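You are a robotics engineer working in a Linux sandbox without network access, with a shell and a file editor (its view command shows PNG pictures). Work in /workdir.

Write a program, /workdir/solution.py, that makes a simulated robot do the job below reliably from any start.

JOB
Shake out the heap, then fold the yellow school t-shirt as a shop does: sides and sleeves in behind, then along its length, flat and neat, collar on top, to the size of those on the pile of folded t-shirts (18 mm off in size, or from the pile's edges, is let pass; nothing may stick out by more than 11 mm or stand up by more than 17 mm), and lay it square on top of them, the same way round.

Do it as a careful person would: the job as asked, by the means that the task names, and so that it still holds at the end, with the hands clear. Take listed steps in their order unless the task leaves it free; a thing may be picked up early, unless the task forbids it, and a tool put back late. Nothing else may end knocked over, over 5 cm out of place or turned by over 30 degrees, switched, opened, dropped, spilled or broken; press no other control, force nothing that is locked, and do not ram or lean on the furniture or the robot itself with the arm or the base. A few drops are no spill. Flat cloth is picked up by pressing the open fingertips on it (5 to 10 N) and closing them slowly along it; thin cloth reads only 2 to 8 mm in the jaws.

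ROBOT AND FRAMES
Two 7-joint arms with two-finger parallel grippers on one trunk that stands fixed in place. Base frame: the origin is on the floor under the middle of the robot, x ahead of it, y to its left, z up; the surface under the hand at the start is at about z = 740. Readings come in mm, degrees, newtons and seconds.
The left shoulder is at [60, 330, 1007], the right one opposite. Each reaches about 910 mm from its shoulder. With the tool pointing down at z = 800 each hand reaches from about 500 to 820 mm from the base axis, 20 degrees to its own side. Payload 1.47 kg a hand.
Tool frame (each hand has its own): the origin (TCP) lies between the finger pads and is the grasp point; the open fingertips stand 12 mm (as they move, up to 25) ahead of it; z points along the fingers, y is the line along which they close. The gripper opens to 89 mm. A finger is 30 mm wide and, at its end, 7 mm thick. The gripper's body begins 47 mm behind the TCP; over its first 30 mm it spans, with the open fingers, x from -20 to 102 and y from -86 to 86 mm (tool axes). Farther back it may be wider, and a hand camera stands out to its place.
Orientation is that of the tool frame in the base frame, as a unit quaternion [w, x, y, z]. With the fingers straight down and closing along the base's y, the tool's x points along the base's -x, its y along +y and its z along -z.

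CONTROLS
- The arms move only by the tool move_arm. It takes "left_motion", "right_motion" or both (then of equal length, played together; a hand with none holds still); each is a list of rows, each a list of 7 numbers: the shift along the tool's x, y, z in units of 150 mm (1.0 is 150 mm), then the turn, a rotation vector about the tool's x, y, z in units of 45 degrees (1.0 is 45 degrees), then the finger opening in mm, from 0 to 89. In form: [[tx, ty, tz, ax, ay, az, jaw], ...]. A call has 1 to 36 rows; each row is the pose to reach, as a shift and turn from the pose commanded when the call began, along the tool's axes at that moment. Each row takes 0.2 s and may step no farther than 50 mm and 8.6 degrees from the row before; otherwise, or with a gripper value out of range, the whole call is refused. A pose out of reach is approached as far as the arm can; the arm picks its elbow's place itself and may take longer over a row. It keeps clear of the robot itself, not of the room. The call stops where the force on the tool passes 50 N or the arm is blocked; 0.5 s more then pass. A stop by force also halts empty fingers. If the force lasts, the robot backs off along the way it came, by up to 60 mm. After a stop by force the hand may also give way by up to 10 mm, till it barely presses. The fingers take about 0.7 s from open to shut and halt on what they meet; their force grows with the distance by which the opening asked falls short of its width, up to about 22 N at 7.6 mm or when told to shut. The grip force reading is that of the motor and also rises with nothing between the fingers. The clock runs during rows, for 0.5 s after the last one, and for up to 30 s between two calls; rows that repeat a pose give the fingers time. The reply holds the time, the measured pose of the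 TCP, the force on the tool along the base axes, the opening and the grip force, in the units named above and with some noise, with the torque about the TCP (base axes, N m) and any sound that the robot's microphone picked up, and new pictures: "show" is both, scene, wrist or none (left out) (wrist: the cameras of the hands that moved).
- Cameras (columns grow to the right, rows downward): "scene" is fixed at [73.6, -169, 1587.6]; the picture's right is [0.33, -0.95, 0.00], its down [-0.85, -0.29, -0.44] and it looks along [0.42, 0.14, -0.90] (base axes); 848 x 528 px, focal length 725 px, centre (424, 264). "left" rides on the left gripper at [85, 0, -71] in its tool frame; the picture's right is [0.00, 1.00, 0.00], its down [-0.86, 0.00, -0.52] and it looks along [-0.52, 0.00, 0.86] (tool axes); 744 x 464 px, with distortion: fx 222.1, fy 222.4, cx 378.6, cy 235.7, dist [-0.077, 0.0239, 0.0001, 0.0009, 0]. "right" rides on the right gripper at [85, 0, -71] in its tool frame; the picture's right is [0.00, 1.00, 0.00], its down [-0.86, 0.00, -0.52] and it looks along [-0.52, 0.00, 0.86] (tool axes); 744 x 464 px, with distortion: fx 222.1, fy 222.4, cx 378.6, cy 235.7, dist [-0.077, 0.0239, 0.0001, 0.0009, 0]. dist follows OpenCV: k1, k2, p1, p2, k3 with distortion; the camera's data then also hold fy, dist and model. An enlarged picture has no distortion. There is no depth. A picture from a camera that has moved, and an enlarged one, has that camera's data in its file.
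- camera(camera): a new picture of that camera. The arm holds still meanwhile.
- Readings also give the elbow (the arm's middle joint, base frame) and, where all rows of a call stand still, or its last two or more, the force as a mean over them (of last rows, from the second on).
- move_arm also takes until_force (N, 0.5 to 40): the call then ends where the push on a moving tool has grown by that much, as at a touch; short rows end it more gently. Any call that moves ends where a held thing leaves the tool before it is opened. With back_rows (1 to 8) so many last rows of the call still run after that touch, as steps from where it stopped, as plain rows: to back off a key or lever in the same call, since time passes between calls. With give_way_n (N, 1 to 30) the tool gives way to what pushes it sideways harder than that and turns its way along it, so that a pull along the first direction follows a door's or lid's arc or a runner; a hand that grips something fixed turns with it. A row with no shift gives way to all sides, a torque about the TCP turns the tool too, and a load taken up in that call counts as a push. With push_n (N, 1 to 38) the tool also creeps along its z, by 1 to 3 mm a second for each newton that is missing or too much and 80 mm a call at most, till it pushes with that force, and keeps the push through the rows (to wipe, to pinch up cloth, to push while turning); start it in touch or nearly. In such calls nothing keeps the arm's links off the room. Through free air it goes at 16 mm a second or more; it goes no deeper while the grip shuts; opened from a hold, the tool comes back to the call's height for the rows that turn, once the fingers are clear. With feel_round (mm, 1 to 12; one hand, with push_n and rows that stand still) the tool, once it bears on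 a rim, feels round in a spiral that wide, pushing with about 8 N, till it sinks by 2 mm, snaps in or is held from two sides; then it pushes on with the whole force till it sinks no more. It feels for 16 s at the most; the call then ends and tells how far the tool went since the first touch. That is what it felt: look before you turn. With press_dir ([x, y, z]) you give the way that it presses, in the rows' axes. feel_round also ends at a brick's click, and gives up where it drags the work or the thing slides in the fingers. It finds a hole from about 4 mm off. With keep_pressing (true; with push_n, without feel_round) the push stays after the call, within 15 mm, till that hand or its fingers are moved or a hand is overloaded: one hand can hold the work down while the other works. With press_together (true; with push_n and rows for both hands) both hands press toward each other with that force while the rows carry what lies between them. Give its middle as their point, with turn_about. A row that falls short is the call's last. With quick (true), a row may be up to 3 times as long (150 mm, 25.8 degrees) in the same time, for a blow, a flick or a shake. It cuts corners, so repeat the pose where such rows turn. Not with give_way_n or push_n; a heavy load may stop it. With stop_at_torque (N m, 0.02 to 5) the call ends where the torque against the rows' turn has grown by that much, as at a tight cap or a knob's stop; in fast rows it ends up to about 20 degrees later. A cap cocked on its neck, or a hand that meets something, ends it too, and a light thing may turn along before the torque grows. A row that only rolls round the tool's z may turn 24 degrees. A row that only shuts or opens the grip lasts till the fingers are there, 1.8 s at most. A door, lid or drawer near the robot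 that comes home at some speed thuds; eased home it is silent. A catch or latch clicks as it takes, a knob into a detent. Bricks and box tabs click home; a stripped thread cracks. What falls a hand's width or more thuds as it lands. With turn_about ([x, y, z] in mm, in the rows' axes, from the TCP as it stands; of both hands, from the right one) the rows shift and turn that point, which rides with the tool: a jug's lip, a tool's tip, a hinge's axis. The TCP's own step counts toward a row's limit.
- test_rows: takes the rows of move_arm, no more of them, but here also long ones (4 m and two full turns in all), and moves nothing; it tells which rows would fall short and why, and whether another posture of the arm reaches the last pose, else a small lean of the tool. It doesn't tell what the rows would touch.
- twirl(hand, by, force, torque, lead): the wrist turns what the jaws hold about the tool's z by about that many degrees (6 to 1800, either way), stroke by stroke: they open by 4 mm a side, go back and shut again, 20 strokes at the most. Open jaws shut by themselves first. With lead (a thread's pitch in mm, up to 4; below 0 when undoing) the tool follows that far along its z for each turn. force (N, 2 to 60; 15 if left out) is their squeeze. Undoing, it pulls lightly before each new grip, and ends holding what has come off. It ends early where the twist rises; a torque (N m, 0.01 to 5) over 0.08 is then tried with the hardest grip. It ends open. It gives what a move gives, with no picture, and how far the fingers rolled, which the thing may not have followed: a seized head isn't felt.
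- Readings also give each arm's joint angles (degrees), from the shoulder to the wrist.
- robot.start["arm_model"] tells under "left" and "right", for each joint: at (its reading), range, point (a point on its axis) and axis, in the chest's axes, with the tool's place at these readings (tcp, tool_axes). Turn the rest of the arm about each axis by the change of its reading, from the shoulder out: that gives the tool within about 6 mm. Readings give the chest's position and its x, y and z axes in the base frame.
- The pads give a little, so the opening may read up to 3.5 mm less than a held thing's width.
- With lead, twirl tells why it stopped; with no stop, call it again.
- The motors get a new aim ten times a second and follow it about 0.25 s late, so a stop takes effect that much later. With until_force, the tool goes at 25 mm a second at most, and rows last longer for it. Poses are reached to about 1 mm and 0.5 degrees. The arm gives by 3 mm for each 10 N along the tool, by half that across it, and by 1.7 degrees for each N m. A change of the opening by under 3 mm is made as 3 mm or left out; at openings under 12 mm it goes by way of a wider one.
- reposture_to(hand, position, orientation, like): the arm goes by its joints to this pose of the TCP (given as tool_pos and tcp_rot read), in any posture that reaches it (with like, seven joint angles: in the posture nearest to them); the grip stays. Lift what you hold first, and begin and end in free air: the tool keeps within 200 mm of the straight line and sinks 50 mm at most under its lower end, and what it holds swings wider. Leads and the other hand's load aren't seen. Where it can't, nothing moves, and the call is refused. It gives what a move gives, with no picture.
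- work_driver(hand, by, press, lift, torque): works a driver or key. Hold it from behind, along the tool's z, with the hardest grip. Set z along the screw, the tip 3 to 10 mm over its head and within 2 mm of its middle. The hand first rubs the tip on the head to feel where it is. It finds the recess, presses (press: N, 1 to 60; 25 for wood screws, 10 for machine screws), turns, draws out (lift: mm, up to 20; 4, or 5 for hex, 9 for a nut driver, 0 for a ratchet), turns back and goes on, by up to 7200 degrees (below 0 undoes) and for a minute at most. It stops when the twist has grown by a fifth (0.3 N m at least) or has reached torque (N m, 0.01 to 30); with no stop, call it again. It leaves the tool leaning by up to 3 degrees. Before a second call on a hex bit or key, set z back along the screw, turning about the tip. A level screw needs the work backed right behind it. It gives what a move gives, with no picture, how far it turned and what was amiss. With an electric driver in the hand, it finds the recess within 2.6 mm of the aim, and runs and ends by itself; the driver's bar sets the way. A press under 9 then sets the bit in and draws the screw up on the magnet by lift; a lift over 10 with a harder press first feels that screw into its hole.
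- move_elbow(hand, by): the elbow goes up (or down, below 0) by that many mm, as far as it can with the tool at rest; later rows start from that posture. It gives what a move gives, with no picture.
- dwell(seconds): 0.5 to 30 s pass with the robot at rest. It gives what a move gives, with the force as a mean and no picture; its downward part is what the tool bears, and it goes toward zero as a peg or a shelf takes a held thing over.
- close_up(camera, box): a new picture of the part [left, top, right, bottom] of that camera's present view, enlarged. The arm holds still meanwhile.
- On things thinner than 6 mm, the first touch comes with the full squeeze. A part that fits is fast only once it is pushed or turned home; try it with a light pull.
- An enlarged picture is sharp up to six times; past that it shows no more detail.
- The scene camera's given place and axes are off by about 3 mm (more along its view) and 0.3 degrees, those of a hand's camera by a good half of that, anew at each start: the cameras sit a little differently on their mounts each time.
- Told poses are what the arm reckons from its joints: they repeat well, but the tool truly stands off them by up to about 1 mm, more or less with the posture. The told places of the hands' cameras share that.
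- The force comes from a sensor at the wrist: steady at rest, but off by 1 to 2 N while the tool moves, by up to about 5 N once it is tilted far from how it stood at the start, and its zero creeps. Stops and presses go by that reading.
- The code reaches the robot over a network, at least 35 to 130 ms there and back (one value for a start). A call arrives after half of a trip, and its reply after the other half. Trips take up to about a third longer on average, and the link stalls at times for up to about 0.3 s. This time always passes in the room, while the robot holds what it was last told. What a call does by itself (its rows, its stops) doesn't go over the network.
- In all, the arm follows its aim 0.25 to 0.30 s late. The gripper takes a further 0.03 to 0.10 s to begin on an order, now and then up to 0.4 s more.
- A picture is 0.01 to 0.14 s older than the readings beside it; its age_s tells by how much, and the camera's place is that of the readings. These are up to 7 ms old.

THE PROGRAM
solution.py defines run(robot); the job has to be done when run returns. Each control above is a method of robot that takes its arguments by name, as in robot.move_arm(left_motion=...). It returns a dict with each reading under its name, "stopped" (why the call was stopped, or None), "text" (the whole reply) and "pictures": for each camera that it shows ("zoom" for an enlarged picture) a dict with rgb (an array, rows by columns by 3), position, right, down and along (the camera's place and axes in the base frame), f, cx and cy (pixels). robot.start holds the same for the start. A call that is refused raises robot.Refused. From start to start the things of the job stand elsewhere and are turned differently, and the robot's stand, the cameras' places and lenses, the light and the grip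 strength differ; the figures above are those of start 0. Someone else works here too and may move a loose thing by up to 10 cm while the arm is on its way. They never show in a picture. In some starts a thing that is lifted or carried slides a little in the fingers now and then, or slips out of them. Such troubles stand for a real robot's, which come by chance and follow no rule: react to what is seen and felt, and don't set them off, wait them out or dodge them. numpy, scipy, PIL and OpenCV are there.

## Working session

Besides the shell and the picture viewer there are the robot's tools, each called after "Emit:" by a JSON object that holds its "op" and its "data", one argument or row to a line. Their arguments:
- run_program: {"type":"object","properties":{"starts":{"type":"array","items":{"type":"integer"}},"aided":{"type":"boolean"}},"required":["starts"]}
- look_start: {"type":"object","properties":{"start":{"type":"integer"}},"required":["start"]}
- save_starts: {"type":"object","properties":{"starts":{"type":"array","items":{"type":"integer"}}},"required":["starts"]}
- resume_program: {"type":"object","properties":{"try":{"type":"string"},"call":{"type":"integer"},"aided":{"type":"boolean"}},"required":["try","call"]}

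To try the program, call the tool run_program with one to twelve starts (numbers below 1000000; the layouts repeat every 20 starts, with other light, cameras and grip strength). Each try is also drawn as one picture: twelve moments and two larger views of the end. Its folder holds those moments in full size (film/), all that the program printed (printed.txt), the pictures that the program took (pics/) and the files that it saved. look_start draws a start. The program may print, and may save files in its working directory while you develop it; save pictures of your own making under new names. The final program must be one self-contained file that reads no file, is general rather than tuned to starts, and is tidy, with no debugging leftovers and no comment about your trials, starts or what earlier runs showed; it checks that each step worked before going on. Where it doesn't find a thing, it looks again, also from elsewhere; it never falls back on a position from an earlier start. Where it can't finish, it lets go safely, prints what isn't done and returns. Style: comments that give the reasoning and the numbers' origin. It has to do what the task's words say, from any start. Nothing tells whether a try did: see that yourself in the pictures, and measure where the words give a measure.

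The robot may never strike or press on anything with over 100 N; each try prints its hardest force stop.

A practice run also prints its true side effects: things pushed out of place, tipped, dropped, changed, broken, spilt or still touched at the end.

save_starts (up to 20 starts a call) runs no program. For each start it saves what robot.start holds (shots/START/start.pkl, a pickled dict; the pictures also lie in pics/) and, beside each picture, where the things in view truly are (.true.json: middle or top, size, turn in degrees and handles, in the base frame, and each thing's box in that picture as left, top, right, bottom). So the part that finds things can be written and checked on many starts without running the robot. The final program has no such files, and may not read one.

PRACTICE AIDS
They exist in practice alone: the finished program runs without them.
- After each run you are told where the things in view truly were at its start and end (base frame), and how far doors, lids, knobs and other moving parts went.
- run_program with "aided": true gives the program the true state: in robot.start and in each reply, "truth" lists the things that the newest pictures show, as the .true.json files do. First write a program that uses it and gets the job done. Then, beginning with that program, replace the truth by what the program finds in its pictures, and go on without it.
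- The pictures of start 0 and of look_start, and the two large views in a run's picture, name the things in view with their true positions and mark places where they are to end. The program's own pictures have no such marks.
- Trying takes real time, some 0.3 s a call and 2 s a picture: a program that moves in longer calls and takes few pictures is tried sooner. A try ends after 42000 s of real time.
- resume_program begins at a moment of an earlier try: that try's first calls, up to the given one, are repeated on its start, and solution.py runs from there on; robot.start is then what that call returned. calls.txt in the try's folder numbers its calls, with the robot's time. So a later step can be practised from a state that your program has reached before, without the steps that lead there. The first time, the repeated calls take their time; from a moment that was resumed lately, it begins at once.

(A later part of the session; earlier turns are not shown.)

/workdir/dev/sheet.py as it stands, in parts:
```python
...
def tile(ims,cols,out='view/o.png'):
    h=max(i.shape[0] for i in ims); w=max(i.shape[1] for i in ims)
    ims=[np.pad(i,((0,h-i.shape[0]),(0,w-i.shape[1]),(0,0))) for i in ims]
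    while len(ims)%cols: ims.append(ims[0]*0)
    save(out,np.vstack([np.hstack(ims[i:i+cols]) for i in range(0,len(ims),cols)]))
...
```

```bash
cd /workdir; cat dev/core.py dev/shape.py dev/moves.py dev/e6.py > /tmp/s.py; cmp /tmp/s.py solution.py && echo same; cat dev/mock2.py; cat dev/looks.py dev/vis.py dev/sheet.py
```

```text
same
"""Dry run with canned shirt outlines drawn into the cameras."""
import sys,os; sys.path.insert(0,'/workdir/dev')
from mock import *
import cv2
g={}; exec(open('/workdir/solution.py').read(),g)
case=int(os.environ.get('CASE',0)); O=g['OUTLINE']; turn2=g['turn2']
def placed(P,a,c): return (P-[233,0])@turn2(np.radians(a)).T+c
class M(Mock):
    poly=placed(O*.5+[116,0],80,(440,0)); badge=None; z=743
    def pic(s,cam,box=None):
        if cam=='scene': return s.start['pictures']['scene']
        w,x,y,z=s.st[cam+'_tcp_rot']; R=Rot.from_quat([x,y,z,w]).as_matrix()
        p=dict(position=np.array(s.st[cam+'_tool_pos'])+R@[85,0,-71],right=R@[0,1,0],down=R@[-.856,0,-.517],along=R@[-.517,0,.856],f=222.,cx=378.,cy=236.); W,H=744,464
        if box: k=744/(box[2]-box[0]); p.update(f=222*k,cx=(378-box[0])*k,cy=(236-box[1])*k); H=int((box[3]-box[1])*k)
        im=np.zeros((H,W,3),'u1'); im[:]=(110,140,160)
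        def draw(P,col,z):
            u,v=g['project'](p,np.c_[P,np.full(len(P),z)]); cv2.fillPoly(im,[np.c_[u,v].round().astype('i4')],col)
        draw(s.poly,(230,200,40),s.z)
        if s.badge is not None: draw(s.badge,(50,70,180),743)
        p['rgb']=im; return p
    def camera(s,camera): return dict(s.st,pictures={camera:s.pic(camera)})
    def close_up(s,camera,box): return dict(s.st,pictures={'zoom':s.pic(camera,box)})
    def test_rows(s,**k): return dict(text='ok')
m=M(int(os.environ.get('ST',0))); m.start['truth']=m.st['truth']
disc=np.array([(165+37*np.cos(a),37*np.sin(a)) for a in np.linspace(0,6.2,20)])
A0=(183,4)[case]; C=((500,35),(490,35))[case]
rect=lambda a,b:np.array([(a,-108),(a,108),(b,108),(b,-108)],float)
def stage(tag):
    m.badge=None
    if tag=='look0': m.poly=placed(np.array([(122,-269),(47,-150),(11,-70),(0,-59),(12,0),(0,59),(11,70),(47,150),(122,269),(218,211),(208,179),(466,176)],float)*[1,-1],138,(390,55))
    elif tag=='look1':
        m.poly=placed(np.array([(122,269),(218,211),(208,179),(466,176),(466,-176),(208,-179),(218,-211),(122,-269)],float),10,(430,55))
        own=[t for t in m.st['truth'] if 'yellow' in t['name']][0]['own_corners']; own[0][1]=500*(2*case-1)
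    elif tag.startswith('look') or tag=='hems': m.poly=placed(O,A0,C)
    elif tag=='strip': m.poly=placed(rect(5,467),A0,C)
    elif tag=='folded0': m.poly=placed(rect(5,240),A0,C); m.z=750
    elif tag=='folded': m.poly=placed(rect(228,467),A0,C); m.z=750
    elif tag.startswith('placed'):
        b=[t for t in m.st['truth'] if 'blue' in t['name']][0]; m.poly=placed(rect(111,355),b['yaw']+96,np.array(b['centre'][:2])+10); m.z=793
for name,k in (('survey',1),('overhead',3)):
    def wrap(f,k):
        def w(*a,**kw): stage(a[k]); return f(*a,**kw)
        return w
    g[name]=wrap(g[name],k)
g['run'](m)
import sys; sys.path.insert(0,'/workdir/dev')
from sheet import *
exec(open('/workdir/dev/core.py').read()); exec(open('/workdir/dev/shape.py').read())
def pairs(r):
    """survey pairs: wide zooms taken from the view poses"""
    z=[load(f)|{'file':f} for f in sorted(glob.glob(r+'/pics/*zoom.png'))]
    z=[p for p in z if p['position'][2]>1150 and p['f']<430]
    return [z[i:i+2] for i in range(0,len(z)-1,2)]
def merged(pics,z=743):
    a,b=[rectify(p,p['rgb'],z) for p in pics]; left=(GRID[...,1]>35)[...,None]
    return np.where(left,a,b)
def crop(im,k=.8,label=''):
    im=cv2.resize(np.ascontiguousarray(im[80:390,70:410]),None,fx=k,fy=k,interpolation=cv2.INTER_AREA); cv2.putText(im,label,(2,12),0,.45,(255,255,255)); return im
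if __name__=='__main__':
    n=int(sys.argv[1]); cols=int(sys.argv[2]); ims=[]
    for r in runs(n):
        P=pairs(r)[:cols]; row=[crop(merged(p),.75,r.split('start')[1]+' '+p[0]['file'][-12:-9]) for p in P]
        ims+=row+[row[0]*0]*(cols-len(row))
    tile(ims,cols*2)
import numpy as np, cv2, pickle, json
def project(pic, P):
    P=np.asarray(P,float); d=P-np.asarray(pic['position'])
    z=d@np.asarray(pic['along']); zz=np.where(z>1,z,1)
    x=d@np.asarray(pic['right'])/zz; y=d@np.asarray(pic['down'])/zz
    ok=z>1
    if pic.get('dist') is not None:
        k1,k2,p1,p2,k3=pic['dist']; r2=x*x+y*y
        ok&=r2<6
        g=1+k1*r2+k2*r2**2+k3*r2**3
        x,y=x*g+2*p1*x*y+p2*(r2+2*x*x), y*g+p1*(r2+2*y*y)+2*p2*x*y
    u=pic['cx']+pic['f']*x; v=pic['cy']+pic.get('fy',pic['f'])*y
    return np.where(ok,u,-1e4),np.where(ok,v,-1e4)
def ortho(pic,z=740,x0=100,x1=1100,y0=-950,y1=600,s=2):
    xs=np.arange(x1,x0,-s); ys=np.arange(y1,y0,-s)
    X,Y=np.meshgrid(xs,ys,indexing='ij')
    u,v=project(pic,np.stack([X,Y,np.full(X.shape,z)],-1))
    return cv2.remap(pic['rgb'],u.astype('f4'),v.astype('f4'),cv2.INTER_LINEAR)
def grid(im,x1=1100,y1=600,s=2,step=100):
    im=im.copy()
    for x in range(int(x1//step*step),int(x1-im.shape[0]*s),-step):
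        r=int((x1-x)/s); im[r,::4]=255; cv2.putText(im,str(x),(0,r),0,.35,(255,255,255))
    for y in range(int(y1//step*step),int(y1-im.shape[1]*s),-step):
        c=int((y1-y)/s); im[::4,c]=255; cv2.putText(im,str(y),(c,10),0,.35,(255,255,255))
    return im
def load(png):
    d=json.load(open(png[:-4]+'.json')); d['rgb']=cv2.imread(png)[...,::-1].copy(); return d
def save(p,im): cv2.imwrite(p,np.ascontiguousarray(im[...,::-1]))
import sys,glob; sys.path.insert(0,'/workdir/dev')
from vis import *
def sheet(files,out='view/o.png',w=400,cols=4,orth=False,box=(180,920,-420,500)):
    ims=[]
    for f in files:
        p=load(f)
        im=ortho(p,742,*box,s=(box[3]-box[2])/w) if orth else cv2.resize(p['rgb'],(w,int(w*.623)),interpolation=cv2.INTER_AREA)
        im=np.ascontiguousarray(im); t=f.split('/'); cv2.putText(im,t[1][-7:]+' '+t[-1][:-4],(2,12),0,.42,(255,80,255),1); ims.append(im)
    ims=[i[:ims[0].shape[0],:ims[0].shape[1]] for i in ims]
    while len(ims)%cols: ims.append(ims[0]*0)
    save(out,np.vstack([np.hstack(ims[i:i+cols]) for i in range(0,len(ims),cols)]))
import re,os
def snaps(run):
    out={}
    for l in open(run+'/log.txt'):
        m=re.match(r'SNAP (.*) n (\d+) own (.*) neck (.*) open (.*) top',l)
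        if m: out[m[1]]=dict(n=int(m[2]),own=eval(m[3]),neck=eval(m[4]),open=m[5])
    return out
def fused(files,w=380,box=(180,860,-300,440),pts=None,label=''):
    s=(box[3]-box[2])/w; ims=[ortho(load(f),744,*box,s=s) for f in files]
    sc=[cv2.blur((np.minimum(i[...,0],i[...,1]).astype('f4')-i[...,2]>40).astype('f4'),(1,1))+.1*(i.max(2)>60) for i in ims]
    tot=[(x>.5).sum() for x in sc]; im=ims[int(np.argmax(tot))].copy()
    for k,p in enumerate(pts or []):
        c=(int((box[3]-p[1])/s),int((box[1]-p[0])/s)); cv2.circle(im,c,2,(255,0,0),-1); cv2.putText(im,'0123n'[k],(c[0]+3,c[1]),0,.45,(255,0,0),1)
    cv2.putText(im,label,(2,12),0,.45,(255,255,255),1); return im
def tile(ims,cols,out='view/o.png'):
    h=max(i.shape[0] for i in ims); w=max(i.shape[1] for i in ims)
    ims=[np.pad(i,((0,h-i.shape[0]),(0,w-i.shape[1]),(0,0))) for i in ims]
    while len(ims)%cols: ims.append(ims[0]*0)
    save(out,np.vstack([np.hstack(ims[i:i+cols]) for i in range(0,len(ims),cols)]))
def runs(n): return sorted(glob.glob(f'runs/{n:03d}_start*'),key=lambda r:int(re.search(r'start(\d+)',r)[1]))
```

Emit:
{"op": "run_program", "data": {
  "starts": [0,1,2,3,4,5,6,7,8,9,10,11],
  "aided": true
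}}

```text
start 0: the program ran to its end; ended at 130 s after 47 calls; force stops 0; side effects: school tee on the floor; picture: runs/009_start0/film.png
truly, at the start (base frame, mm): yellow school t-shirt middle [419.0, -60.0, 775.0], its own corners (two of the hem, then the upper outer ends) [[338.0, -55.0, 742.0], [414.0, -37.0, 741.0], [436.0, -158.0, 741.0], [358.0, 13.0, 743.0]], the middle of its top edge [510.0, -113.0, 741.0], 17% lying open; folded blue t-shirt middle [505.0, -482.0, 771.0], turned -57.0 degrees; folded green t-shirt middle [513.0, -484.0, 750.0], turned -60.0 degrees
truly, at the end (base frame, mm): yellow school t-shirt middle [404.0, 463.0, 26.0], its own corners (two of the hem, then the upper outer ends) [[418.0, 494.0, 17.0], [636.0, 500.0, 9.0], [330.0, 361.0, 32.0], [414.0, 475.0, 1.0]], the middle of its top edge [216.0, 469.0, 23.0], 24% lying open; folded blue t-shirt middle [505.0, -482.0, 771.0], turned -57.0 degrees; folded green t-shirt middle [513.0, -484.0, 750.0], turned -60.0 degrees
failed IndexError('index -1 is out of bounds for axis 0 with size 0')

start 1: the program ran to its end; ended at 170 s after 89 calls; force stops 0; side effects: none; picture: runs/009_start1/film.png
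truly, at the start (base frame, mm): yellow school t-shirt middle [420.0, -82.0, 777.0], its own corners (two of the hem, then the upper outer ends) [[432.0, -150.0, 742.0], [402.0, -105.0, 742.0], [410.0, 28.0, 741.0], [483.0, -96.0, 745.0]], the middle of its top edge [427.0, -48.0, 798.0], 16% lying open; folded blue t-shirt middle [400.0, -466.0, 771.0], turned -71.0 degrees; folded green t-shirt middle [407.0, -469.0, 750.0], turned -73.0 degrees
truly, at the end (base frame, mm): yellow school t-shirt middle [386.0, -453.0, 793.0], its own corners (two of the hem, then the upper outer ends) [[517.0, -387.0, 781.0], [504.0, -484.0, 801.0], [338.0, -432.0, 790.0], [392.0, -466.0, 798.0]], the middle of its top edge [485.0, -406.0, 805.0], 30% lying open; folded blue t-shirt middle [399.0, -469.0, 771.0], turned -71.0 degrees; folded green t-shirt middle [407.0, -469.0, 750.0], turned -73.0 degrees
off [10.  4.] turn -1 size 225 227 top 826.0
off [9. 4.] turn -1 size 225 226 top 827.0

start 2: the program ran to its end; ended at 155 s after 87 calls; force stops 0; side effects: none; picture: runs/009_start2/film.png
truly, at the start (base frame, mm): yellow school t-shirt middle [400.0, -58.0, 777.0], its own corners (two of the hem, then the upper outer ends) [[388.0, 10.0, 742.0], [418.0, -35.0, 742.0], [410.0, -168.0, 741.0], [337.0, -44.0, 745.0]], the middle of its top edge [393.0, -92.0, 798.0], 16% lying open; folded blue t-shirt middle [401.0, -440.0, 771.0], turned -95.0 degrees; folded green t-shirt middle [406.0, -446.0, 750.0], turned -98.0 degrees
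truly, at the end (base frame, mm): yellow school t-shirt middle [400.0, -440.0, 791.0], its own corners (two of the hem, then the upper outer ends) [[505.0, -409.0, 790.0], [496.0, -507.0, 791.0], [421.0, -429.0, 786.0], [421.0, -475.0, 795.0]], the middle of its top edge [513.0, -462.0, 792.0], 31% lying open; folded blue t-shirt middle [401.0, -440.0, 771.0], turned -95.0 degrees; folded green t-shirt middle [406.0, -446.0, 750.0], turned -98.0 degrees
off [ 6. -1.] turn 0 size 227 229 top 820.0
off [ 5. -1.] turn 0 size 226 229 top 819.0

start 3: the program ran to its end; ended at 159 s after 84 calls; force stops 0; side effects: none; picture: runs/009_start3/film.png
truly, at the start (base frame, mm): yellow school t-shirt middle [401.0, -80.0, 775.0], its own corners (two of the hem, then the upper outer ends) [[482.0, -85.0, 742.0], [406.0, -103.0, 741.0], [384.0, 18.0, 741.0], [462.0, -153.0, 743.0]], the middle of its top edge [310.0, -27.0, 741.0], 17% lying open; folded blue t-shirt middle [472.0, -432.0, 771.0], turned -87.0 degrees
truly, at the end (base frame, mm): yellow school t-shirt middle [498.0, -439.0, 793.0], its own corners (two of the hem, then the upper outer ends) [[608.0, -358.0, 788.0], [589.0, -531.0, 781.0], [544.0, -417.0, 788.0], [557.0, -462.0, 790.0]], the middle of its top edge [601.0, -460.0, 780.0], 27% lying open; folded blue t-shirt middle [469.0, -433.0, 771.0], turned -87.0 degrees; folded green t-shirt middle [478.0, -437.0, 750.0], turned -89.0 degrees
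off [ 26. -12.] turn -8 size 222 212 top 819.0
off [ 24. -13.] turn -8 size 222 212 top 824.0

start 4: the program ran to its end; ended at 176 s after 88 calls; force stops 0; side effects: none; picture: runs/009_start4/film.png
truly, at the start (base frame, mm): yellow school t-shirt middle [401.0, -80.0, 775.0], its own corners (two of the hem, then the upper outer ends) [[482.0, -85.0, 742.0], [406.0, -103.0, 741.0], [384.0, 18.0, 741.0], [462.0, -153.0, 743.0]], the middle of its top edge [310.0, -27.0, 741.0], 17% lying open; folded blue t-shirt middle [375.0, -449.0, 771.0], turned -75.0 degrees; folded green t-shirt middle [382.0, -452.0, 750.0], turned -78.0 degrees
truly, at the end (base frame, mm): yellow school t-shirt middle [384.0, -425.0, 788.0], its own corners (two of the hem, then the upper outer ends) [[459.0, -331.0, 771.0], [512.0, -433.0, 773.0], [404.0, -431.0, 788.0], [374.0, -350.0, 785.0]], the middle of its top edge [468.0, -414.0, 800.0], 29% lying open; folded blue t-shirt middle [368.0, -464.0, 771.0], turned -75.0 degrees; folded green t-shirt middle [380.0, -458.0, 750.0], turned -78.0 degrees
off [26. 14.] turn 3 size 218 219 top 818.0
off [25. 13.] turn 4 size 217 213 top 820.0

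start 5: the program ran to its end; ended at 129 s after 47 calls; force stops 0; side effects: none; picture: runs/009_start5/film.png
truly, at the start (base frame, mm): yellow school t-shirt middle [420.0, -82.0, 777.0], its own corners (two of the hem, then the upper outer ends) [[432.0, -150.0, 742.0], [402.0, -105.0, 742.0], [410.0, 28.0, 741.0], [483.0, -96.0, 745.0]], the middle of its top edge [427.0, -48.0, 798.0], 16% lying open; folded blue t-shirt middle [394.0, -408.0, 771.0], turned -78.0 degrees; folded green t-shirt middle [401.0, -412.0, 750.0], turned -81.0 degrees
truly, at the end (base frame, mm): yellow school t-shirt middle [447.0, 39.0, 745.0], its own corners (two of the hem, then the upper outer ends) [[686.0, -126.0, 742.0], [696.0, 207.0, 753.0], [316.0, 293.0, 749.0], [294.0, -192.0, 744.0]], the middle of its top edge [356.0, 31.0, 747.0], 83% lying open; folded blue t-shirt middle [394.0, -408.0, 771.0], turned -78.0 degrees; folded green t-shirt middle [401.0, -412.0, 750.0], turned -81.0 degrees
not opened

start 6: the program ran to its end; ended at 199 s after 104 calls; force stops 0; side effects: none; picture: runs/009_start6/film.png
truly, at the start (base frame, mm): yellow school t-shirt middle [419.0, -60.0, 775.0], its own corners (two of the hem, then the upper outer ends) [[338.0, -55.0, 742.0], [414.0, -37.0, 741.0], [436.0, -158.0, 741.0], [358.0, 13.0, 743.0]], the middle of its top edge [510.0, -113.0, 741.0], 17% lying open; folded blue t-shirt middle [515.0, -426.0, 771.0], turned -62.0 degrees; folded green t-shirt middle [523.0, -427.0, 750.0], turned -64.0 degrees
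truly, at the end (base frame, mm): yellow school t-shirt middle [506.0, -412.0, 782.0], its own corners (two of the hem, then the upper outer ends) [[425.0, -175.0, 742.0], [623.0, -265.0, 742.0], [509.0, -542.0, 786.0], [563.0, -322.0, 797.0]], the middle of its top edge [608.0, -506.0, 770.0], 41% lying open; folded blue t-shirt middle [515.0, -426.0, 771.0], turned -62.0 degrees; folded green t-shirt middle [523.0, -428.0, 750.0], turned -64.0 degrees
off [38. 61.] turn -30 size 198 163 top 823.0
off [23. 44.] turn -30 size 189 197 top 835.0

start 7: the program ran to its end; ended at 142 s after 43 calls; force stops 0; side effects: none; picture: runs/009_start7/film.png
truly, at the start (base frame, mm): yellow school t-shirt middle [420.0, -82.0, 777.0], its own corners (two of the hem, then the upper outer ends) [[432.0, -150.0, 742.0], [402.0, -105.0, 742.0], [410.0, 28.0, 741.0], [483.0, -96.0, 745.0]], the middle of its top edge [427.0, -48.0, 798.0], 16% lying open; folded blue t-shirt middle [515.0, -463.0, 771.0], turned -82.0 degrees; folded green t-shirt middle [522.0, -468.0, 750.0], turned -85.0 degrees
truly, at the end (base frame, mm): yellow school t-shirt middle [385.0, 81.0, 747.0], its own corners (two of the hem, then the upper outer ends) [[368.0, -208.0, 743.0], [524.0, -13.0, 748.0], [399.0, 323.0, 746.0], [569.0, 26.0, 741.0]], the middle of its top edge [392.0, 242.0, 746.0], 50% lying open; folded blue t-shirt middle [515.0, -463.0, 771.0], turned -82.0 degrees; folded green t-shirt middle [522.0, -468.0, 750.0], turned -85.0 degrees
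not opened

start 8: the program ran to its end; ended at 135 s after 59 calls; force stops 0; side effects: none; picture: runs/009_start8/film.png
truly, at the start (base frame, mm): yellow school t-shirt middle [400.0, -58.0, 777.0], its own corners (two of the hem, then the upper outer ends) [[388.0, 10.0, 742.0], [418.0, -35.0, 742.0], [410.0, -168.0, 741.0], [337.0, -44.0, 745.0]], the middle of its top edge [393.0, -92.0, 798.0], 16% lying open; folded blue t-shirt middle [455.0, -431.0, 771.0], turned -69.0 degrees; folded green t-shirt middle [463.0, -434.0, 750.0], turned -72.0 degrees
truly, at the end (base frame, mm): yellow school t-shirt middle [443.0, 43.0, 747.0], its own corners (two of the hem, then the upper outer ends) [[235.0, -133.0, 742.0], [231.0, 170.0, 747.0], [557.0, 185.0, 744.0], [545.0, -118.0, 743.0]], the middle of its top edge [662.0, 41.0, 742.0], 73% lying open; folded blue t-shirt middle [455.0, -431.0, 771.0], turned -69.0 degrees; folded green t-shirt middle [463.0, -434.0, 750.0], turned -72.0 degrees
not opened

start 9: the program ran to its end; ended at 180 s after 93 calls; force stops 0; side effects: none; picture: runs/009_start9/film.png
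truly, at the start (base frame, mm): yellow school t-shirt middle [420.0, -82.0, 777.0], its own corners (two of the hem, then the upper outer ends) [[432.0, -150.0, 742.0], [402.0, -105.0, 742.0], [410.0, 28.0, 741.0], [483.0, -96.0, 745.0]], the middle of its top edge [427.0, -48.0, 798.0], 16% lying open; folded blue t-shirt middle [431.0, -466.0, 771.0], turned -113.0 degrees; folded green t-shirt middle [434.0, -474.0, 750.0], turned -116.0 degrees
truly, at the end (base frame, mm): yellow school t-shirt middle [452.0, -482.0, 788.0], its own corners (two of the hem, then the upper outer ends) [[591.0, -405.0, 742.0], [490.0, -580.0, 763.0], [507.0, -555.0, 770.0], [496.0, -494.0, 786.0]], the middle of its top edge [558.0, -523.0, 745.0], 35% lying open; folded blue t-shirt middle [397.0, -468.0, 771.0], turned -122.0 degrees; folded green t-shirt middle [423.0, -476.0, 750.0], turned -119.0 degrees
off [ 17. -14.] turn -12 size 233 249 top 815.0
off [ 15. -14.] turn 0 size 233 256 top 815.0

start 10: the program ran to its end; ended at 143 s after 52 calls; force stops 0; side effects: none; picture: runs/009_start10/film.png
truly, at the start (base frame, mm): yellow school t-shirt middle [420.0, -82.0, 777.0], its own corners (two of the hem, then the upper outer ends) [[432.0, -150.0, 742.0], [402.0, -105.0, 742.0], [410.0, 28.0, 741.0], [483.0, -96.0, 745.0]], the middle of its top edge [427.0, -48.0, 798.0], 16% lying open; folded blue t-shirt middle [409.0, -531.0, 771.0], turned -101.0 degrees; folded green t-shirt middle [414.0, -537.0, 750.0], turned -104.0 degrees
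truly, at the end (base frame, mm): yellow school t-shirt middle [509.0, 31.0, 745.0], its own corners (two of the hem, then the upper outer ends) [[740.0, 211.0, 742.0], [738.0, -121.0, 742.0], [383.0, -114.0, 749.0], [384.0, 185.0, 741.0]], the middle of its top edge [293.0, 30.0, 742.0], 85% lying open
not opened

start 11: the program ran to its end; ended at 136 s after 52 calls; force stops 0; side effects: none; picture: runs/009_start11/film.png
truly, at the start (base frame, mm): yellow school t-shirt middle [420.0, -82.0, 777.0], its own corners (two of the hem, then the upper outer ends) [[432.0, -150.0, 742.0], [402.0, -105.0, 742.0], [410.0, 28.0, 741.0], [483.0, -96.0, 745.0]], the middle of its top edge [427.0, -48.0, 798.0], 16% lying open; folded blue t-shirt middle [419.0, -447.0, 771.0], turned -83.0 degrees; folded green t-shirt middle [425.0, -452.0, 750.0], turned -86.0 degrees
truly, at the end (base frame, mm): yellow school t-shirt middle [506.0, 35.0, 745.0], its own corners (two of the hem, then the upper outer ends) [[739.0, 218.0, 742.0], [741.0, -129.0, 742.0], [377.0, -113.0, 741.0], [383.0, 190.0, 742.0]], the middle of its top edge [289.0, 31.0, 742.0], 87% lying open; folded blue t-shirt middle [419.0, -447.0, 771.0], turned -83.0 degrees; folded green t-shirt middle [425.0, -452.0, 750.0], turned -86.0 degrees
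not opened
```

```bash
cd /workdir; for s in 0 1 2 3 4 5 6 7 8 9 10 11; do echo "== $s"; grep -E "^(VAR|FIT|HOLD|EMPTY|tail|stretched)" runs/009_start$s/log.txt | cut -c1-190; done; python3 dev/looks.py 9 6
```

```text
== 0
VAR {'length': 'flip', 'corner': 30, 'press': 3}
tail [328.0, 8.0] [0.5, 0.9]
stretched to 487.8
FIT {'top': 1.0, 'hem': 0.32, 'body': 0.41} cover 0.5 outside 12.8 badge 3840.0 span 230.3 267.8 length 325.1 a 220.0 t [495.5, 98.6]
HOLD top [288.9, 170.5] [545.9, -111.3] [132, -228]
FIT {'top': 0.2, 'hem': 0.58, 'body': 0.05} cover 0.4 outside 18.6 badge 76.0 span 179.9 89.6 length 479.6 a 197.7 t [793.9, 250.4]
tail [556.0, 64.0] [-0.4, 0.9]
stretched to 520.0
FIT {'top': 1.0, 'hem': 0.38, 'body': 0.41} cover 0.6 outside 23.9 badge 4164.0 span 208.3 265.9 length 424.0 a 229.5 t [513.2, 308.4]
HOLD top [295.2, 333.5] [601.3, 118.3] [325, -215]
FIT {'top': 0.0, 'hem': 0.36, 'body': 0.0} cover 0.1 outside 2.0 badge 0.0 span 181.4 -78.7 length 337.9 a 225.8 t [871.7, 177.3]
tail [498.0, 90.0] [-0.2, 1.0]
stretched to 649.5
== 1
VAR {'length': 'tri', 'corner': 42, 'press': 3}
tail [438.0, 4.0] [-0.0, 1.0]
stretched to 546.6
FIT {'top': 1.0, 'hem': 0.28, 'body': 0.4} cover 0.7 outside 28.2 badge 2280.0 span 268.0 217.3 length 455.9 a 132.3 t [529.9, -134.8]
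HOLD top [607.5, 73.8] [330.5, -198.9] [224, -316]
FIT {'top': 0.12, 'hem': 1.0, 'body': 0.59} cover 0.8 outside 26.2 badge 0.0 span 244.1 249.7 length 460.5 a -1.9 t [218.6, 57.2]
HOLD hem [649.8, 197.9] [622.5, -114.2] [265, -275]
FIT {'top': 1.0, 'hem': 1.0, 'body': 1.0} cover 0.9 outside 34.3 badge 0.0 span 220.2 212.0 length 473.5 a 1.4 t [270.6, 26.0]
HOLD top [369.6, 219.9] [370.2, -166.7] [270, -270]
FIT {'top': 0.57, 'hem': 1.0, 'body': 0.98} cover 0.9 outside 63.2 badge 0.0 span 216.8 236.0 length 449.5 a 361.2 t [251.9, 33.6]
EMPTY ['right']
EMPTY ['right']
EMPTY ['right']
== 2
VAR {'length': 'high', 'corner': 30, 'press': 7}
tail [478.0, -22.0] [-0.5, 0.9]
stretched to 561.1
FIT {'top': 1.0, 'hem': 0.34, 'body': 0.4} cover 0.6 outside 36.4 badge 0.0 span 270.1 242.4 length 393.6 a 141.3 t [535.4, -76.7]
HOLD top [576.1, 137.7] [344.0, -172.4] [233, -307]
FIT {'top': 0.17, 'hem': 1.0, 'body': 0.58} cover 0.8 outside 21.3 badge 0.0 span 264.8 233.4 length 455.0 a -4.1 t [226.7, 61.7]
HOLD hem [656.0, 187.2] [620.4, -121.7] [264, -276]
FIT {'top': 1.0, 'hem': 0.98, 'body': 1.0} cover 0.9 outside 14.5 badge 0.0 span 214.9 211.9 length 466.8 a 0.8 t [274.7, 25.5]
HOLD top [372.1, 213.7] [374.6, -166.9] [270, -270]
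FIT {'top': 0.5, 'hem': 1.0, 'body': 1.0} cover 0.9 outside 64.1 badge 0.0 span 251.3 246.6 length 462.0 a 360.6 t [244.4, 38.5]
EMPTY ['right']
== 3
VAR {'length': 'flip', 'corner': 42, 'press': 7}
tail [388.0, -18.0] [0.3, 0.9]
stretched to 540.9
FIT {'top': 0.2, 'hem': 1.0, 'body': 0.59} cover 0.8 outside 18.6 badge 0.0 span 265.1 270.9 length 456.1 a -1.2 t [222.6, 71.0]
HOLD hem [641.2, 218.2] [632.8, -95.8] [269, -271]
FIT {'top': 0.97, 'hem': 1.0, 'body': 1.0} cover 0.9 outside 12.6 badge 0.0 span 211.3 202.8 length 468.4 a 0.1 t [277.6, 35.1]
HOLD top [375.6, 226.1] [377.1, -155.4] [270, -270]
FIT {'top': 0.68, 'hem': 1.0, 'body': 1.0} cover 1.0 outside 42.2 badge 0.0 span 229.9 216.8 length 468.4 a -1.1 t [227.7, 36.6]
== 4
VAR {'length': 'tri', 'corner': 30, 'press': 3}
tail [458.0, 16.0] [-0.5, 0.9]
stretched to 512.3
FIT {'top': 0.0, 'hem': 0.58, 'body': 0.0} cover 0.4 outside 44.9 badge 68.0 span 190.9 7.8 length 458.4 a 268.3 t [495.5, 324.6]
tail [474.0, 58.0] [-0.6, 0.8]
stretched to 512.7
FIT {'top': 1.0, 'hem': 0.38, 'body': 0.4} cover 0.6 outside 24.0 badge 0.0 span 266.1 222.2 length 387.4 a 140.8 t [533.5, -58.4]
HOLD top [575.0, 154.7] [335.7, -137.9] [231, -309]
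FIT {'top': 0.12, 'hem': 1.0, 'body': 0.67} cover 0.7 outside 118.3 badge 3028.0 span 267.6 215.3 length 402.2 a 353.0 t [287.1, 73.1]
HOLD hem [664.3, 181.8] [622.4, -124.7] [262, -278]
FIT {'top': 0.95, 'hem': 0.9, 'body': 0.97} cover 0.9 outside 8.8 badge 0.0 span 244.8 234.2 length 463.5 a 178.5 t [694.0, 29.6]
== 5
VAR {'length': 'high', 'corner': 42, 'press': 3}
tail [442.0, 26.0] [-0.4, 0.9]
stretched to 500.5
FIT {'top': 0.03, 'hem': 0.58, 'body': 0.0} cover 0.4 outside 19.0 badge 200.0 span 241.6 18.0 length 463.3 a 109.2 t [338.3, -193.4]
tail [402.0, 130.0] [-0.1, 1.0]
stretched to 429.0
FIT {'top': 0.78, 'hem': 0.32, 'body': 0.41} cover 0.5 outside 20.3 badge 0.0 span 238.8 227.0 length 336.9 a 220.0 t [494.8, 223.9]
HOLD top [276.7, 312.9] [525.1, 30.5] [311, -229]
FIT {'top': 0.0, 'hem': 0.22, 'body': 0.0} cover 0.4 outside 45.8 badge 0.0 span 179.0 271.4 length 472.3 a 19.4 t [32.8, -119.2]
tail [540.0, 24.0] [-0.6, 0.8]
stretched to 547.1
FIT {'top': 1.0, 'hem': 0.36, 'body': 0.4} cover 0.6 outside 22.2 badge 0.0 span 269.5 227.2 length 364.1 a 142.9 t [549.8, -54.9]
HOLD top [584.3, 157.6] [356.2, -142.2] [233, -307]
FIT {'top': 0.07, 'hem': 1.0, 'body': 0.59} cover 0.8 outside 45.0 badge 4240.0 span 242.5 257.5 length 480.3 a 0.2 t [218.1, 42.1]
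== 6
VAR {'length': 'flip', 'corner': 30, 'press': 7}
tail [536.0, 26.0] [-0.4, 0.9]
stretched to 521.6
FIT {'top': 0.0, 'hem': 0.98, 'body': 0.59} cover 0.7 outside 39.7 badge 160.0 span 247.6 276.5 length 478.9 a 353.9 t [174.5, 60.9]
HOLD hem [623.8, 171.1] [594.5, -138.7] [265, -275]
FIT {'top': 0.97, 'hem': 0.88, 'body': 0.93} cover 0.8 outside 4.1 badge 0.0 span 209.7 202.1 length 430.1 a -0.8 t [307.2, 37.0]
HOLD top [410.1, 229.0] [414.1, -151.6] [270, -270]
FIT {'top': 0.53, 'hem': 1.0, 'body': 1.0} cover 0.9 outside 45.8 badge 0.0 span 228.9 204.8 length 454.8 a -1.2 t [233.7, 35.2]
HOLD hem [655.2, 184.0] [644.3, -128.3] [268, -272]
FIT {'top': 1.0, 'hem': 0.94, 'body': 1.0} cover 0.9 outside 4.8 badge 0.0 span 226.4 206.2 length 464.1 a -1.4 t [282.2, 40.7]
HOLD top [390.1, 231.2] [381.5, -154.8] [268, -272]
FIT {'top': 0.47, 'hem': 1.0, 'body': 0.93} cover 0.9 outside 47.2 badge 0.0 span 229.2 220.7 length 453.0 a -0.1 t [229.0, 31.4]
== 7
VAR {'length': 'tri', 'corner': 42, 'press': 7}
tail [368.0, 40.0] [0.4, 0.9]
stretched to 432.2
FIT {'top': 0.03, 'hem': 0.18, 'body': 0.02} cover 0.4 outside 21.6 badge 176.0 span 248.6 9.9 length 448.4 a 105.0 t [320.8, -221.6]
tail [346.0, 160.0] [0.3, 0.9]
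stretched to 351.1
FIT {'top': 0.0, 'hem': 0.2, 'body': 0.09} cover 0.5 outside 21.2 badge 156.0 span 211.5 36.4 length 463.4 a 278.5 t [437.9, 331.8]
tail [416.0, -22.0] [-0.1, 1.0]
stretched to 562.8
FIT {'top': 0.57, 'hem': 0.58, 'body': 0.0} cover 0.6 outside 33.1 badge 188.0 span 183.2 187.7 length 479.2 a 66.6 t [265.2, -194.1]
tail [336.0, 92.0] [0.6, 0.8]
stretched to 414.3
FIT {'top': 0.55, 'hem': 0.38, 'body': 0.0} cover 0.5 outside 32.1 badge 188.0 span 138.9 180.4 length 518.8 a 296.8 t [237.5, 304.5]
== 8
VAR {'length': 'high', 'corner': 30, 'press': 3}
tail [446.0, -18.0] [-0.2, 1.0]
stretched to 560.8
FIT {'top': 0.65, 'hem': 0.32, 'body': 0.09} cover 0.6 outside 85.4 badge 0.0 span 256.1 223.4 length 391.1 a 134.4 t [485.1, -89.6]
tail [528.0, 98.0] [-0.5, 0.9]
stretched to 449.3
FIT {'top': 0.0, 'hem': 1.0, 'body': 0.59} cover 0.8 outside 5.5 badge 272.0 span 260.9 245.8 length 469.3 a 2.3 t [194.5, 95.7]
HOLD hem [610.6, 274.0] [635.6, -41.5] [274, -266]
FIT {'top': 0.6, 'hem': 1.0, 'body': 0.93} cover 0.9 outside 5.0 badge 0.0 span 215.1 232.9 length 463.8 a 179.5 t [698.6, 33.5]
HOLD hem [282.3, 192.3] [270.7, -118.4] [268, -272]
FIT {'top': 0.5, 'hem': 0.86, 'body': 0.61} cover 0.8 outside 14.2 badge 0.0 span 181.6 191.3 length 467.0 a 195.8 t [667.6, 135.4]
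HOLD hem [262.8, 187.0] [279.1, -122.1] [271, -269]
FIT {'top': 0.53, 'hem': 0.78, 'body': 0.86} cover 0.8 outside 5.4 badge 0.0 span 205.2 181.8 length 420.6 a 180.4 t [671.8, 40.2]
== 9
VAR {'length': 'flip', 'corner': 42, 'press': 3}
tail [440.0, 6.0] [-0.4, 0.9]
stretched to 582.6
FIT {'top': 1.0, 'hem': 0.46, 'body': 0.4} cover 0.7 outside 28.4 badge 4284.0 span 267.9 275.0 length 434.4 a 138.0 t [550.1, -117.2]
HOLD top [603.5, 91.8] [349.8, -198.7] [229, -311]
FIT {'top': 0.33, 'hem': 1.0, 'body': 0.61} cover 0.8 outside 99.8 badge 0.0 span 265.7 258.2 length 439.5 a 0.9 t [261.4, 40.7]
HOLD hem [667.2, 201.7] [656.8, -112.5] [268, -272]
FIT {'top': 0.95, 'hem': 0.8, 'body': 1.0} cover 0.9 outside 12.3 badge 0.0 span 206.7 213.7 length 455.9 a 360.2 t [269.7, 30.0]
HOLD top [368.5, 224.5] [362.3, -157.0] [269, -271]
FIT {'top': 0.53, 'hem': 1.0, 'body': 0.91} cover 0.9 outside 44.0 badge 0.0 span 230.4 227.5 length 456.5 a -0.1 t [225.5, 32.7]
EMPTY ['right']
== 10
VAR {'length': 'tri', 'corner': 30, 'press': 7}
tail [380.0, 30.0] [0.2, 1.0]
stretched to 488.0
FIT {'top': 0.0, 'hem': 0.34, 'body': 0.0} cover 0.4 outside 32.7 badge 0.0 span 268.9 -27.9 length 490.2 a 97.0 t [276.1, -203.9]
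tail [478.0, 96.0] [-0.4, 0.9]
stretched to 478.9
FIT {'top': 0.0, 'hem': 0.06, 'body': 0.0} cover 0.5 outside 65.8 badge 180.0 span 102.9 254.9 length 520.8 a 293.4 t [211.0, 344.3]
tail [440.0, 28.0] [-0.5, 0.9]
stretched to 533.0
FIT {'top': 1.0, 'hem': 0.36, 'body': 0.4} cover 0.6 outside 23.9 badge 4588.0 span 270.5 218.1 length 438.2 a 137.3 t [531.4, -60.2]
HOLD top [585.3, 152.4] [338.5, -141.0] [230, -310]
FIT {'top': 0.0, 'hem': 1.0, 'body': 0.54} cover 0.8 outside 41.5 badge 0.0 span 243.1 244.4 length 445.9 a -2.5 t [238.9, 53.9]
HOLD hem [660.1, 189.9] [622.4, -121.1] [263, -277]
FIT {'top': 0.93, 'hem': 0.86, 'body': 1.0} cover 0.9 outside 11.8 badge 0.0 span 199.7 210.2 length 453.0 a 0.6 t [283.7, 24.9]
== 11
VAR {'length': 'high', 'corner': 42, 'press': 7}
tail [458.0, 26.0] [-0.4, 0.9]
stretched to 493.4
FIT {'top': 0.28, 'hem': 0.58, 'body': 0.07} cover 0.4 outside 9.6 badge 212.0 span 201.2 43.5 length 455.7 a 108.7 t [356.8, -174.6]
tail [410.0, 132.0] [-0.1, 1.0]
stretched to 451.2
FIT {'top': 0.4, 'hem': 0.46, 'body': 0.33} cover 0.4 outside 60.4 badge 172.0 span 203.6 123.2 length 434.9 a 123.3 t [418.7, -117.3]
tail [546.0, 44.0] [-0.6, 0.8]
stretched to 524.6
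FIT {'top': 1.0, 'hem': 0.4, 'body': 0.4} cover 0.6 outside 16.7 badge 3864.0 span 271.4 218.7 length 394.7 a 137.6 t [521.0, -63.8]
HOLD top [573.7, 150.3] [323.7, -134.6] [229, -131]
FIT {'top': 0.28, 'hem': 1.0, 'body': 0.59} cover 0.7 outside 38.2 badge 12.0 span 202.0 189.0 length 466.7 a 266.4 t [485.9, 309.1]
HOLD hem [628.3, 156.5] [586.4, -153.1] [262, -278]
FIT {'top': 0.95, 'hem': 1.0, 'body': 1.0} cover 0.9 outside 17.5 badge 0.0 span 204.3 209.6 length 467.8 a 361.1 t [273.6, 26.6]
```

View /workdir/view/o.png

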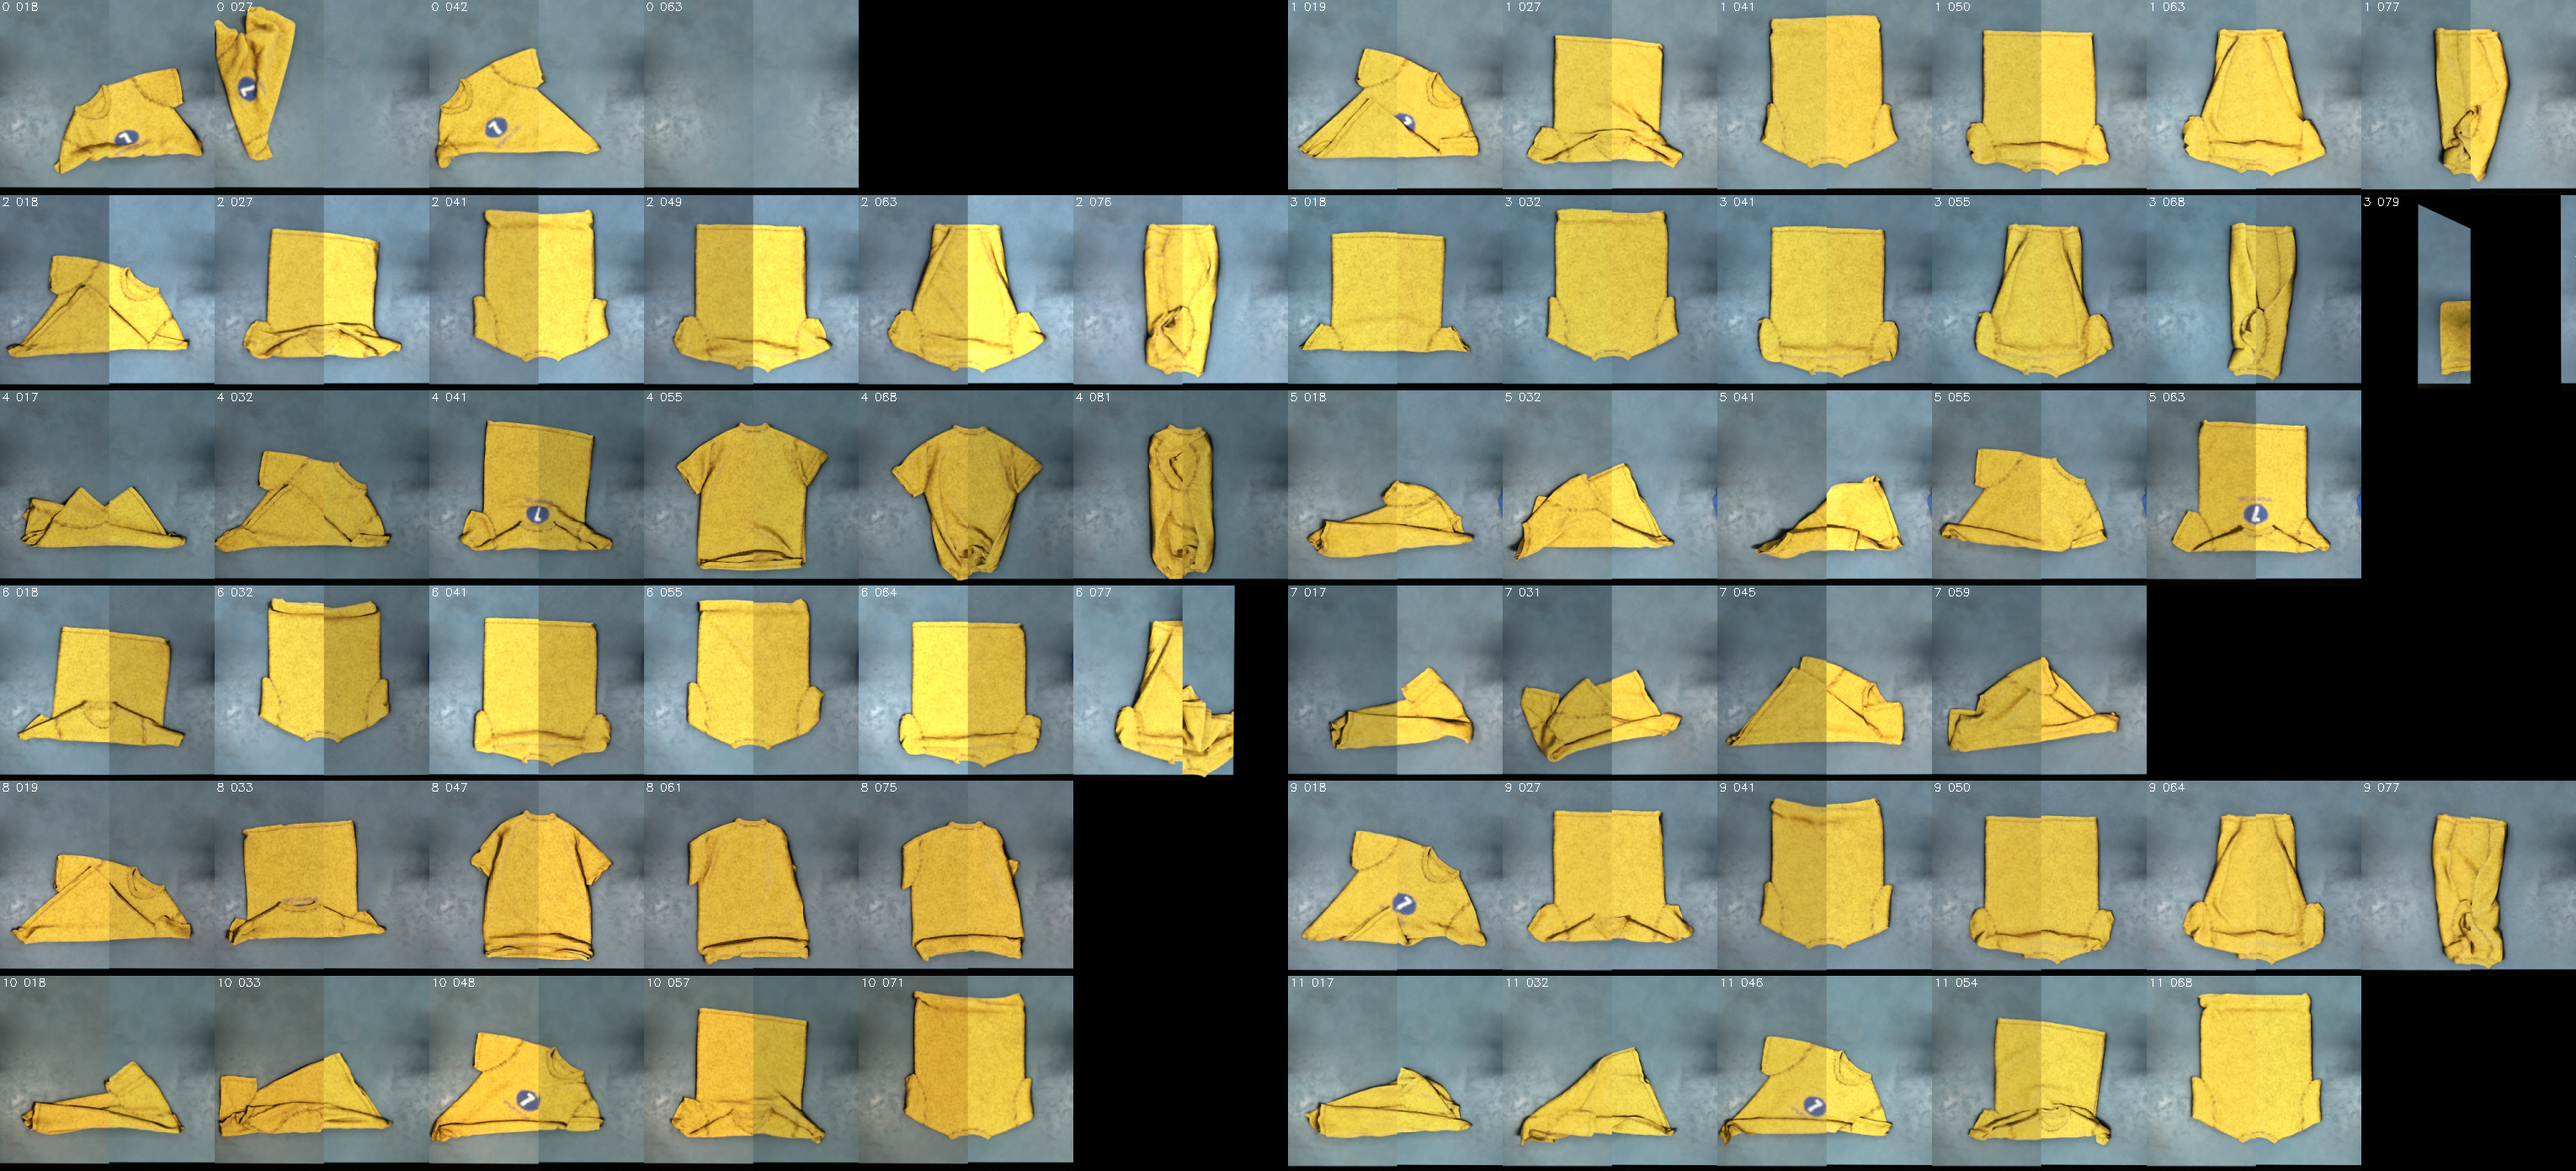

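```bash
cd /workdir; cat > dev/tags.py <<'E'
import sys; sys.path.insert(0,'/workdir/dev')
from sheet import *
def tagged(n,starts,tags,w=400,out='view/o.png'):
    ims=[]
    for s in starts:
        for t in tags:
            f=glob.glob(f'runs/{n:03d}_start{s}/z_{t}*.png')
            if f:
                im=cv2.imread(sorted(f)[0])[...,::-1]; im=np.ascontiguousarray(cv2.resize(im,(w,int(w*im.shape[0]/im.shape[1])),interpolation=cv2.INTER_AREA))[:int(w*.8)]
                cv2.putText(im,f'{s} {t}',(2,12),0,.45,(255,255,255))
            else: im=np.zeros((10,w,3),'u1')
            ims.append(im)
    tile(ims,len(tags),out)
if __name__=='__main__':
    tagged(int(sys.argv[1]),sys.argv[2].split(','),sys.argv[3].split(','),int(sys.argv[4]) if len(sys.argv)>4 else 400)
E
ls runs/009_start2/ | grep png; python3 dev/tags.py 9 1,2,3,4,6,9 folded_,tow0,tow1,tow2,placed0 380
```

```text
film.png
z_folded_right.png
z_hemleft_over_left.png
z_hemleft_pinch0_left.png
z_hemright_over_right.png
z_hemright_pinch0_right.png
z_hems_left.png
z_hems_right.png
z_lay0_pinch0_left.png
z_lay0_pinch0_right.png
z_lay1_mid_left.png
z_lay1_mid_right.png
z_lay1_pinch0_left.png
z_lay1_pinch0_right.png
z_lay2_pinch0_left.png
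z_lay2_pinch0_right.png
z_length_over_left.png
z_length_over_right.png
z_length_pinch0_left.png
z_length_pinch0_right.png
z_look0_left.png
z_look0_right.png
z_look1_left.png
z_look1_right.png
z_look2_left.png
z_look2_right.png
z_look3_left.png
z_look3_right.png
z_placed0_right.png
z_placed1_right.png
z_sleeveleft_over_left.png
z_sleeveleft_pinch0_left.png
z_sleeveright_over_right.png
z_sleeveright_pinch0_right.png
z_strip_left.png
z_strip_right.png
z_tow0_left.png
z_tow1_left.png
z_tow2_left.png
z_tow_pinch0_right.png
z_tow_pinch1_right.png
```

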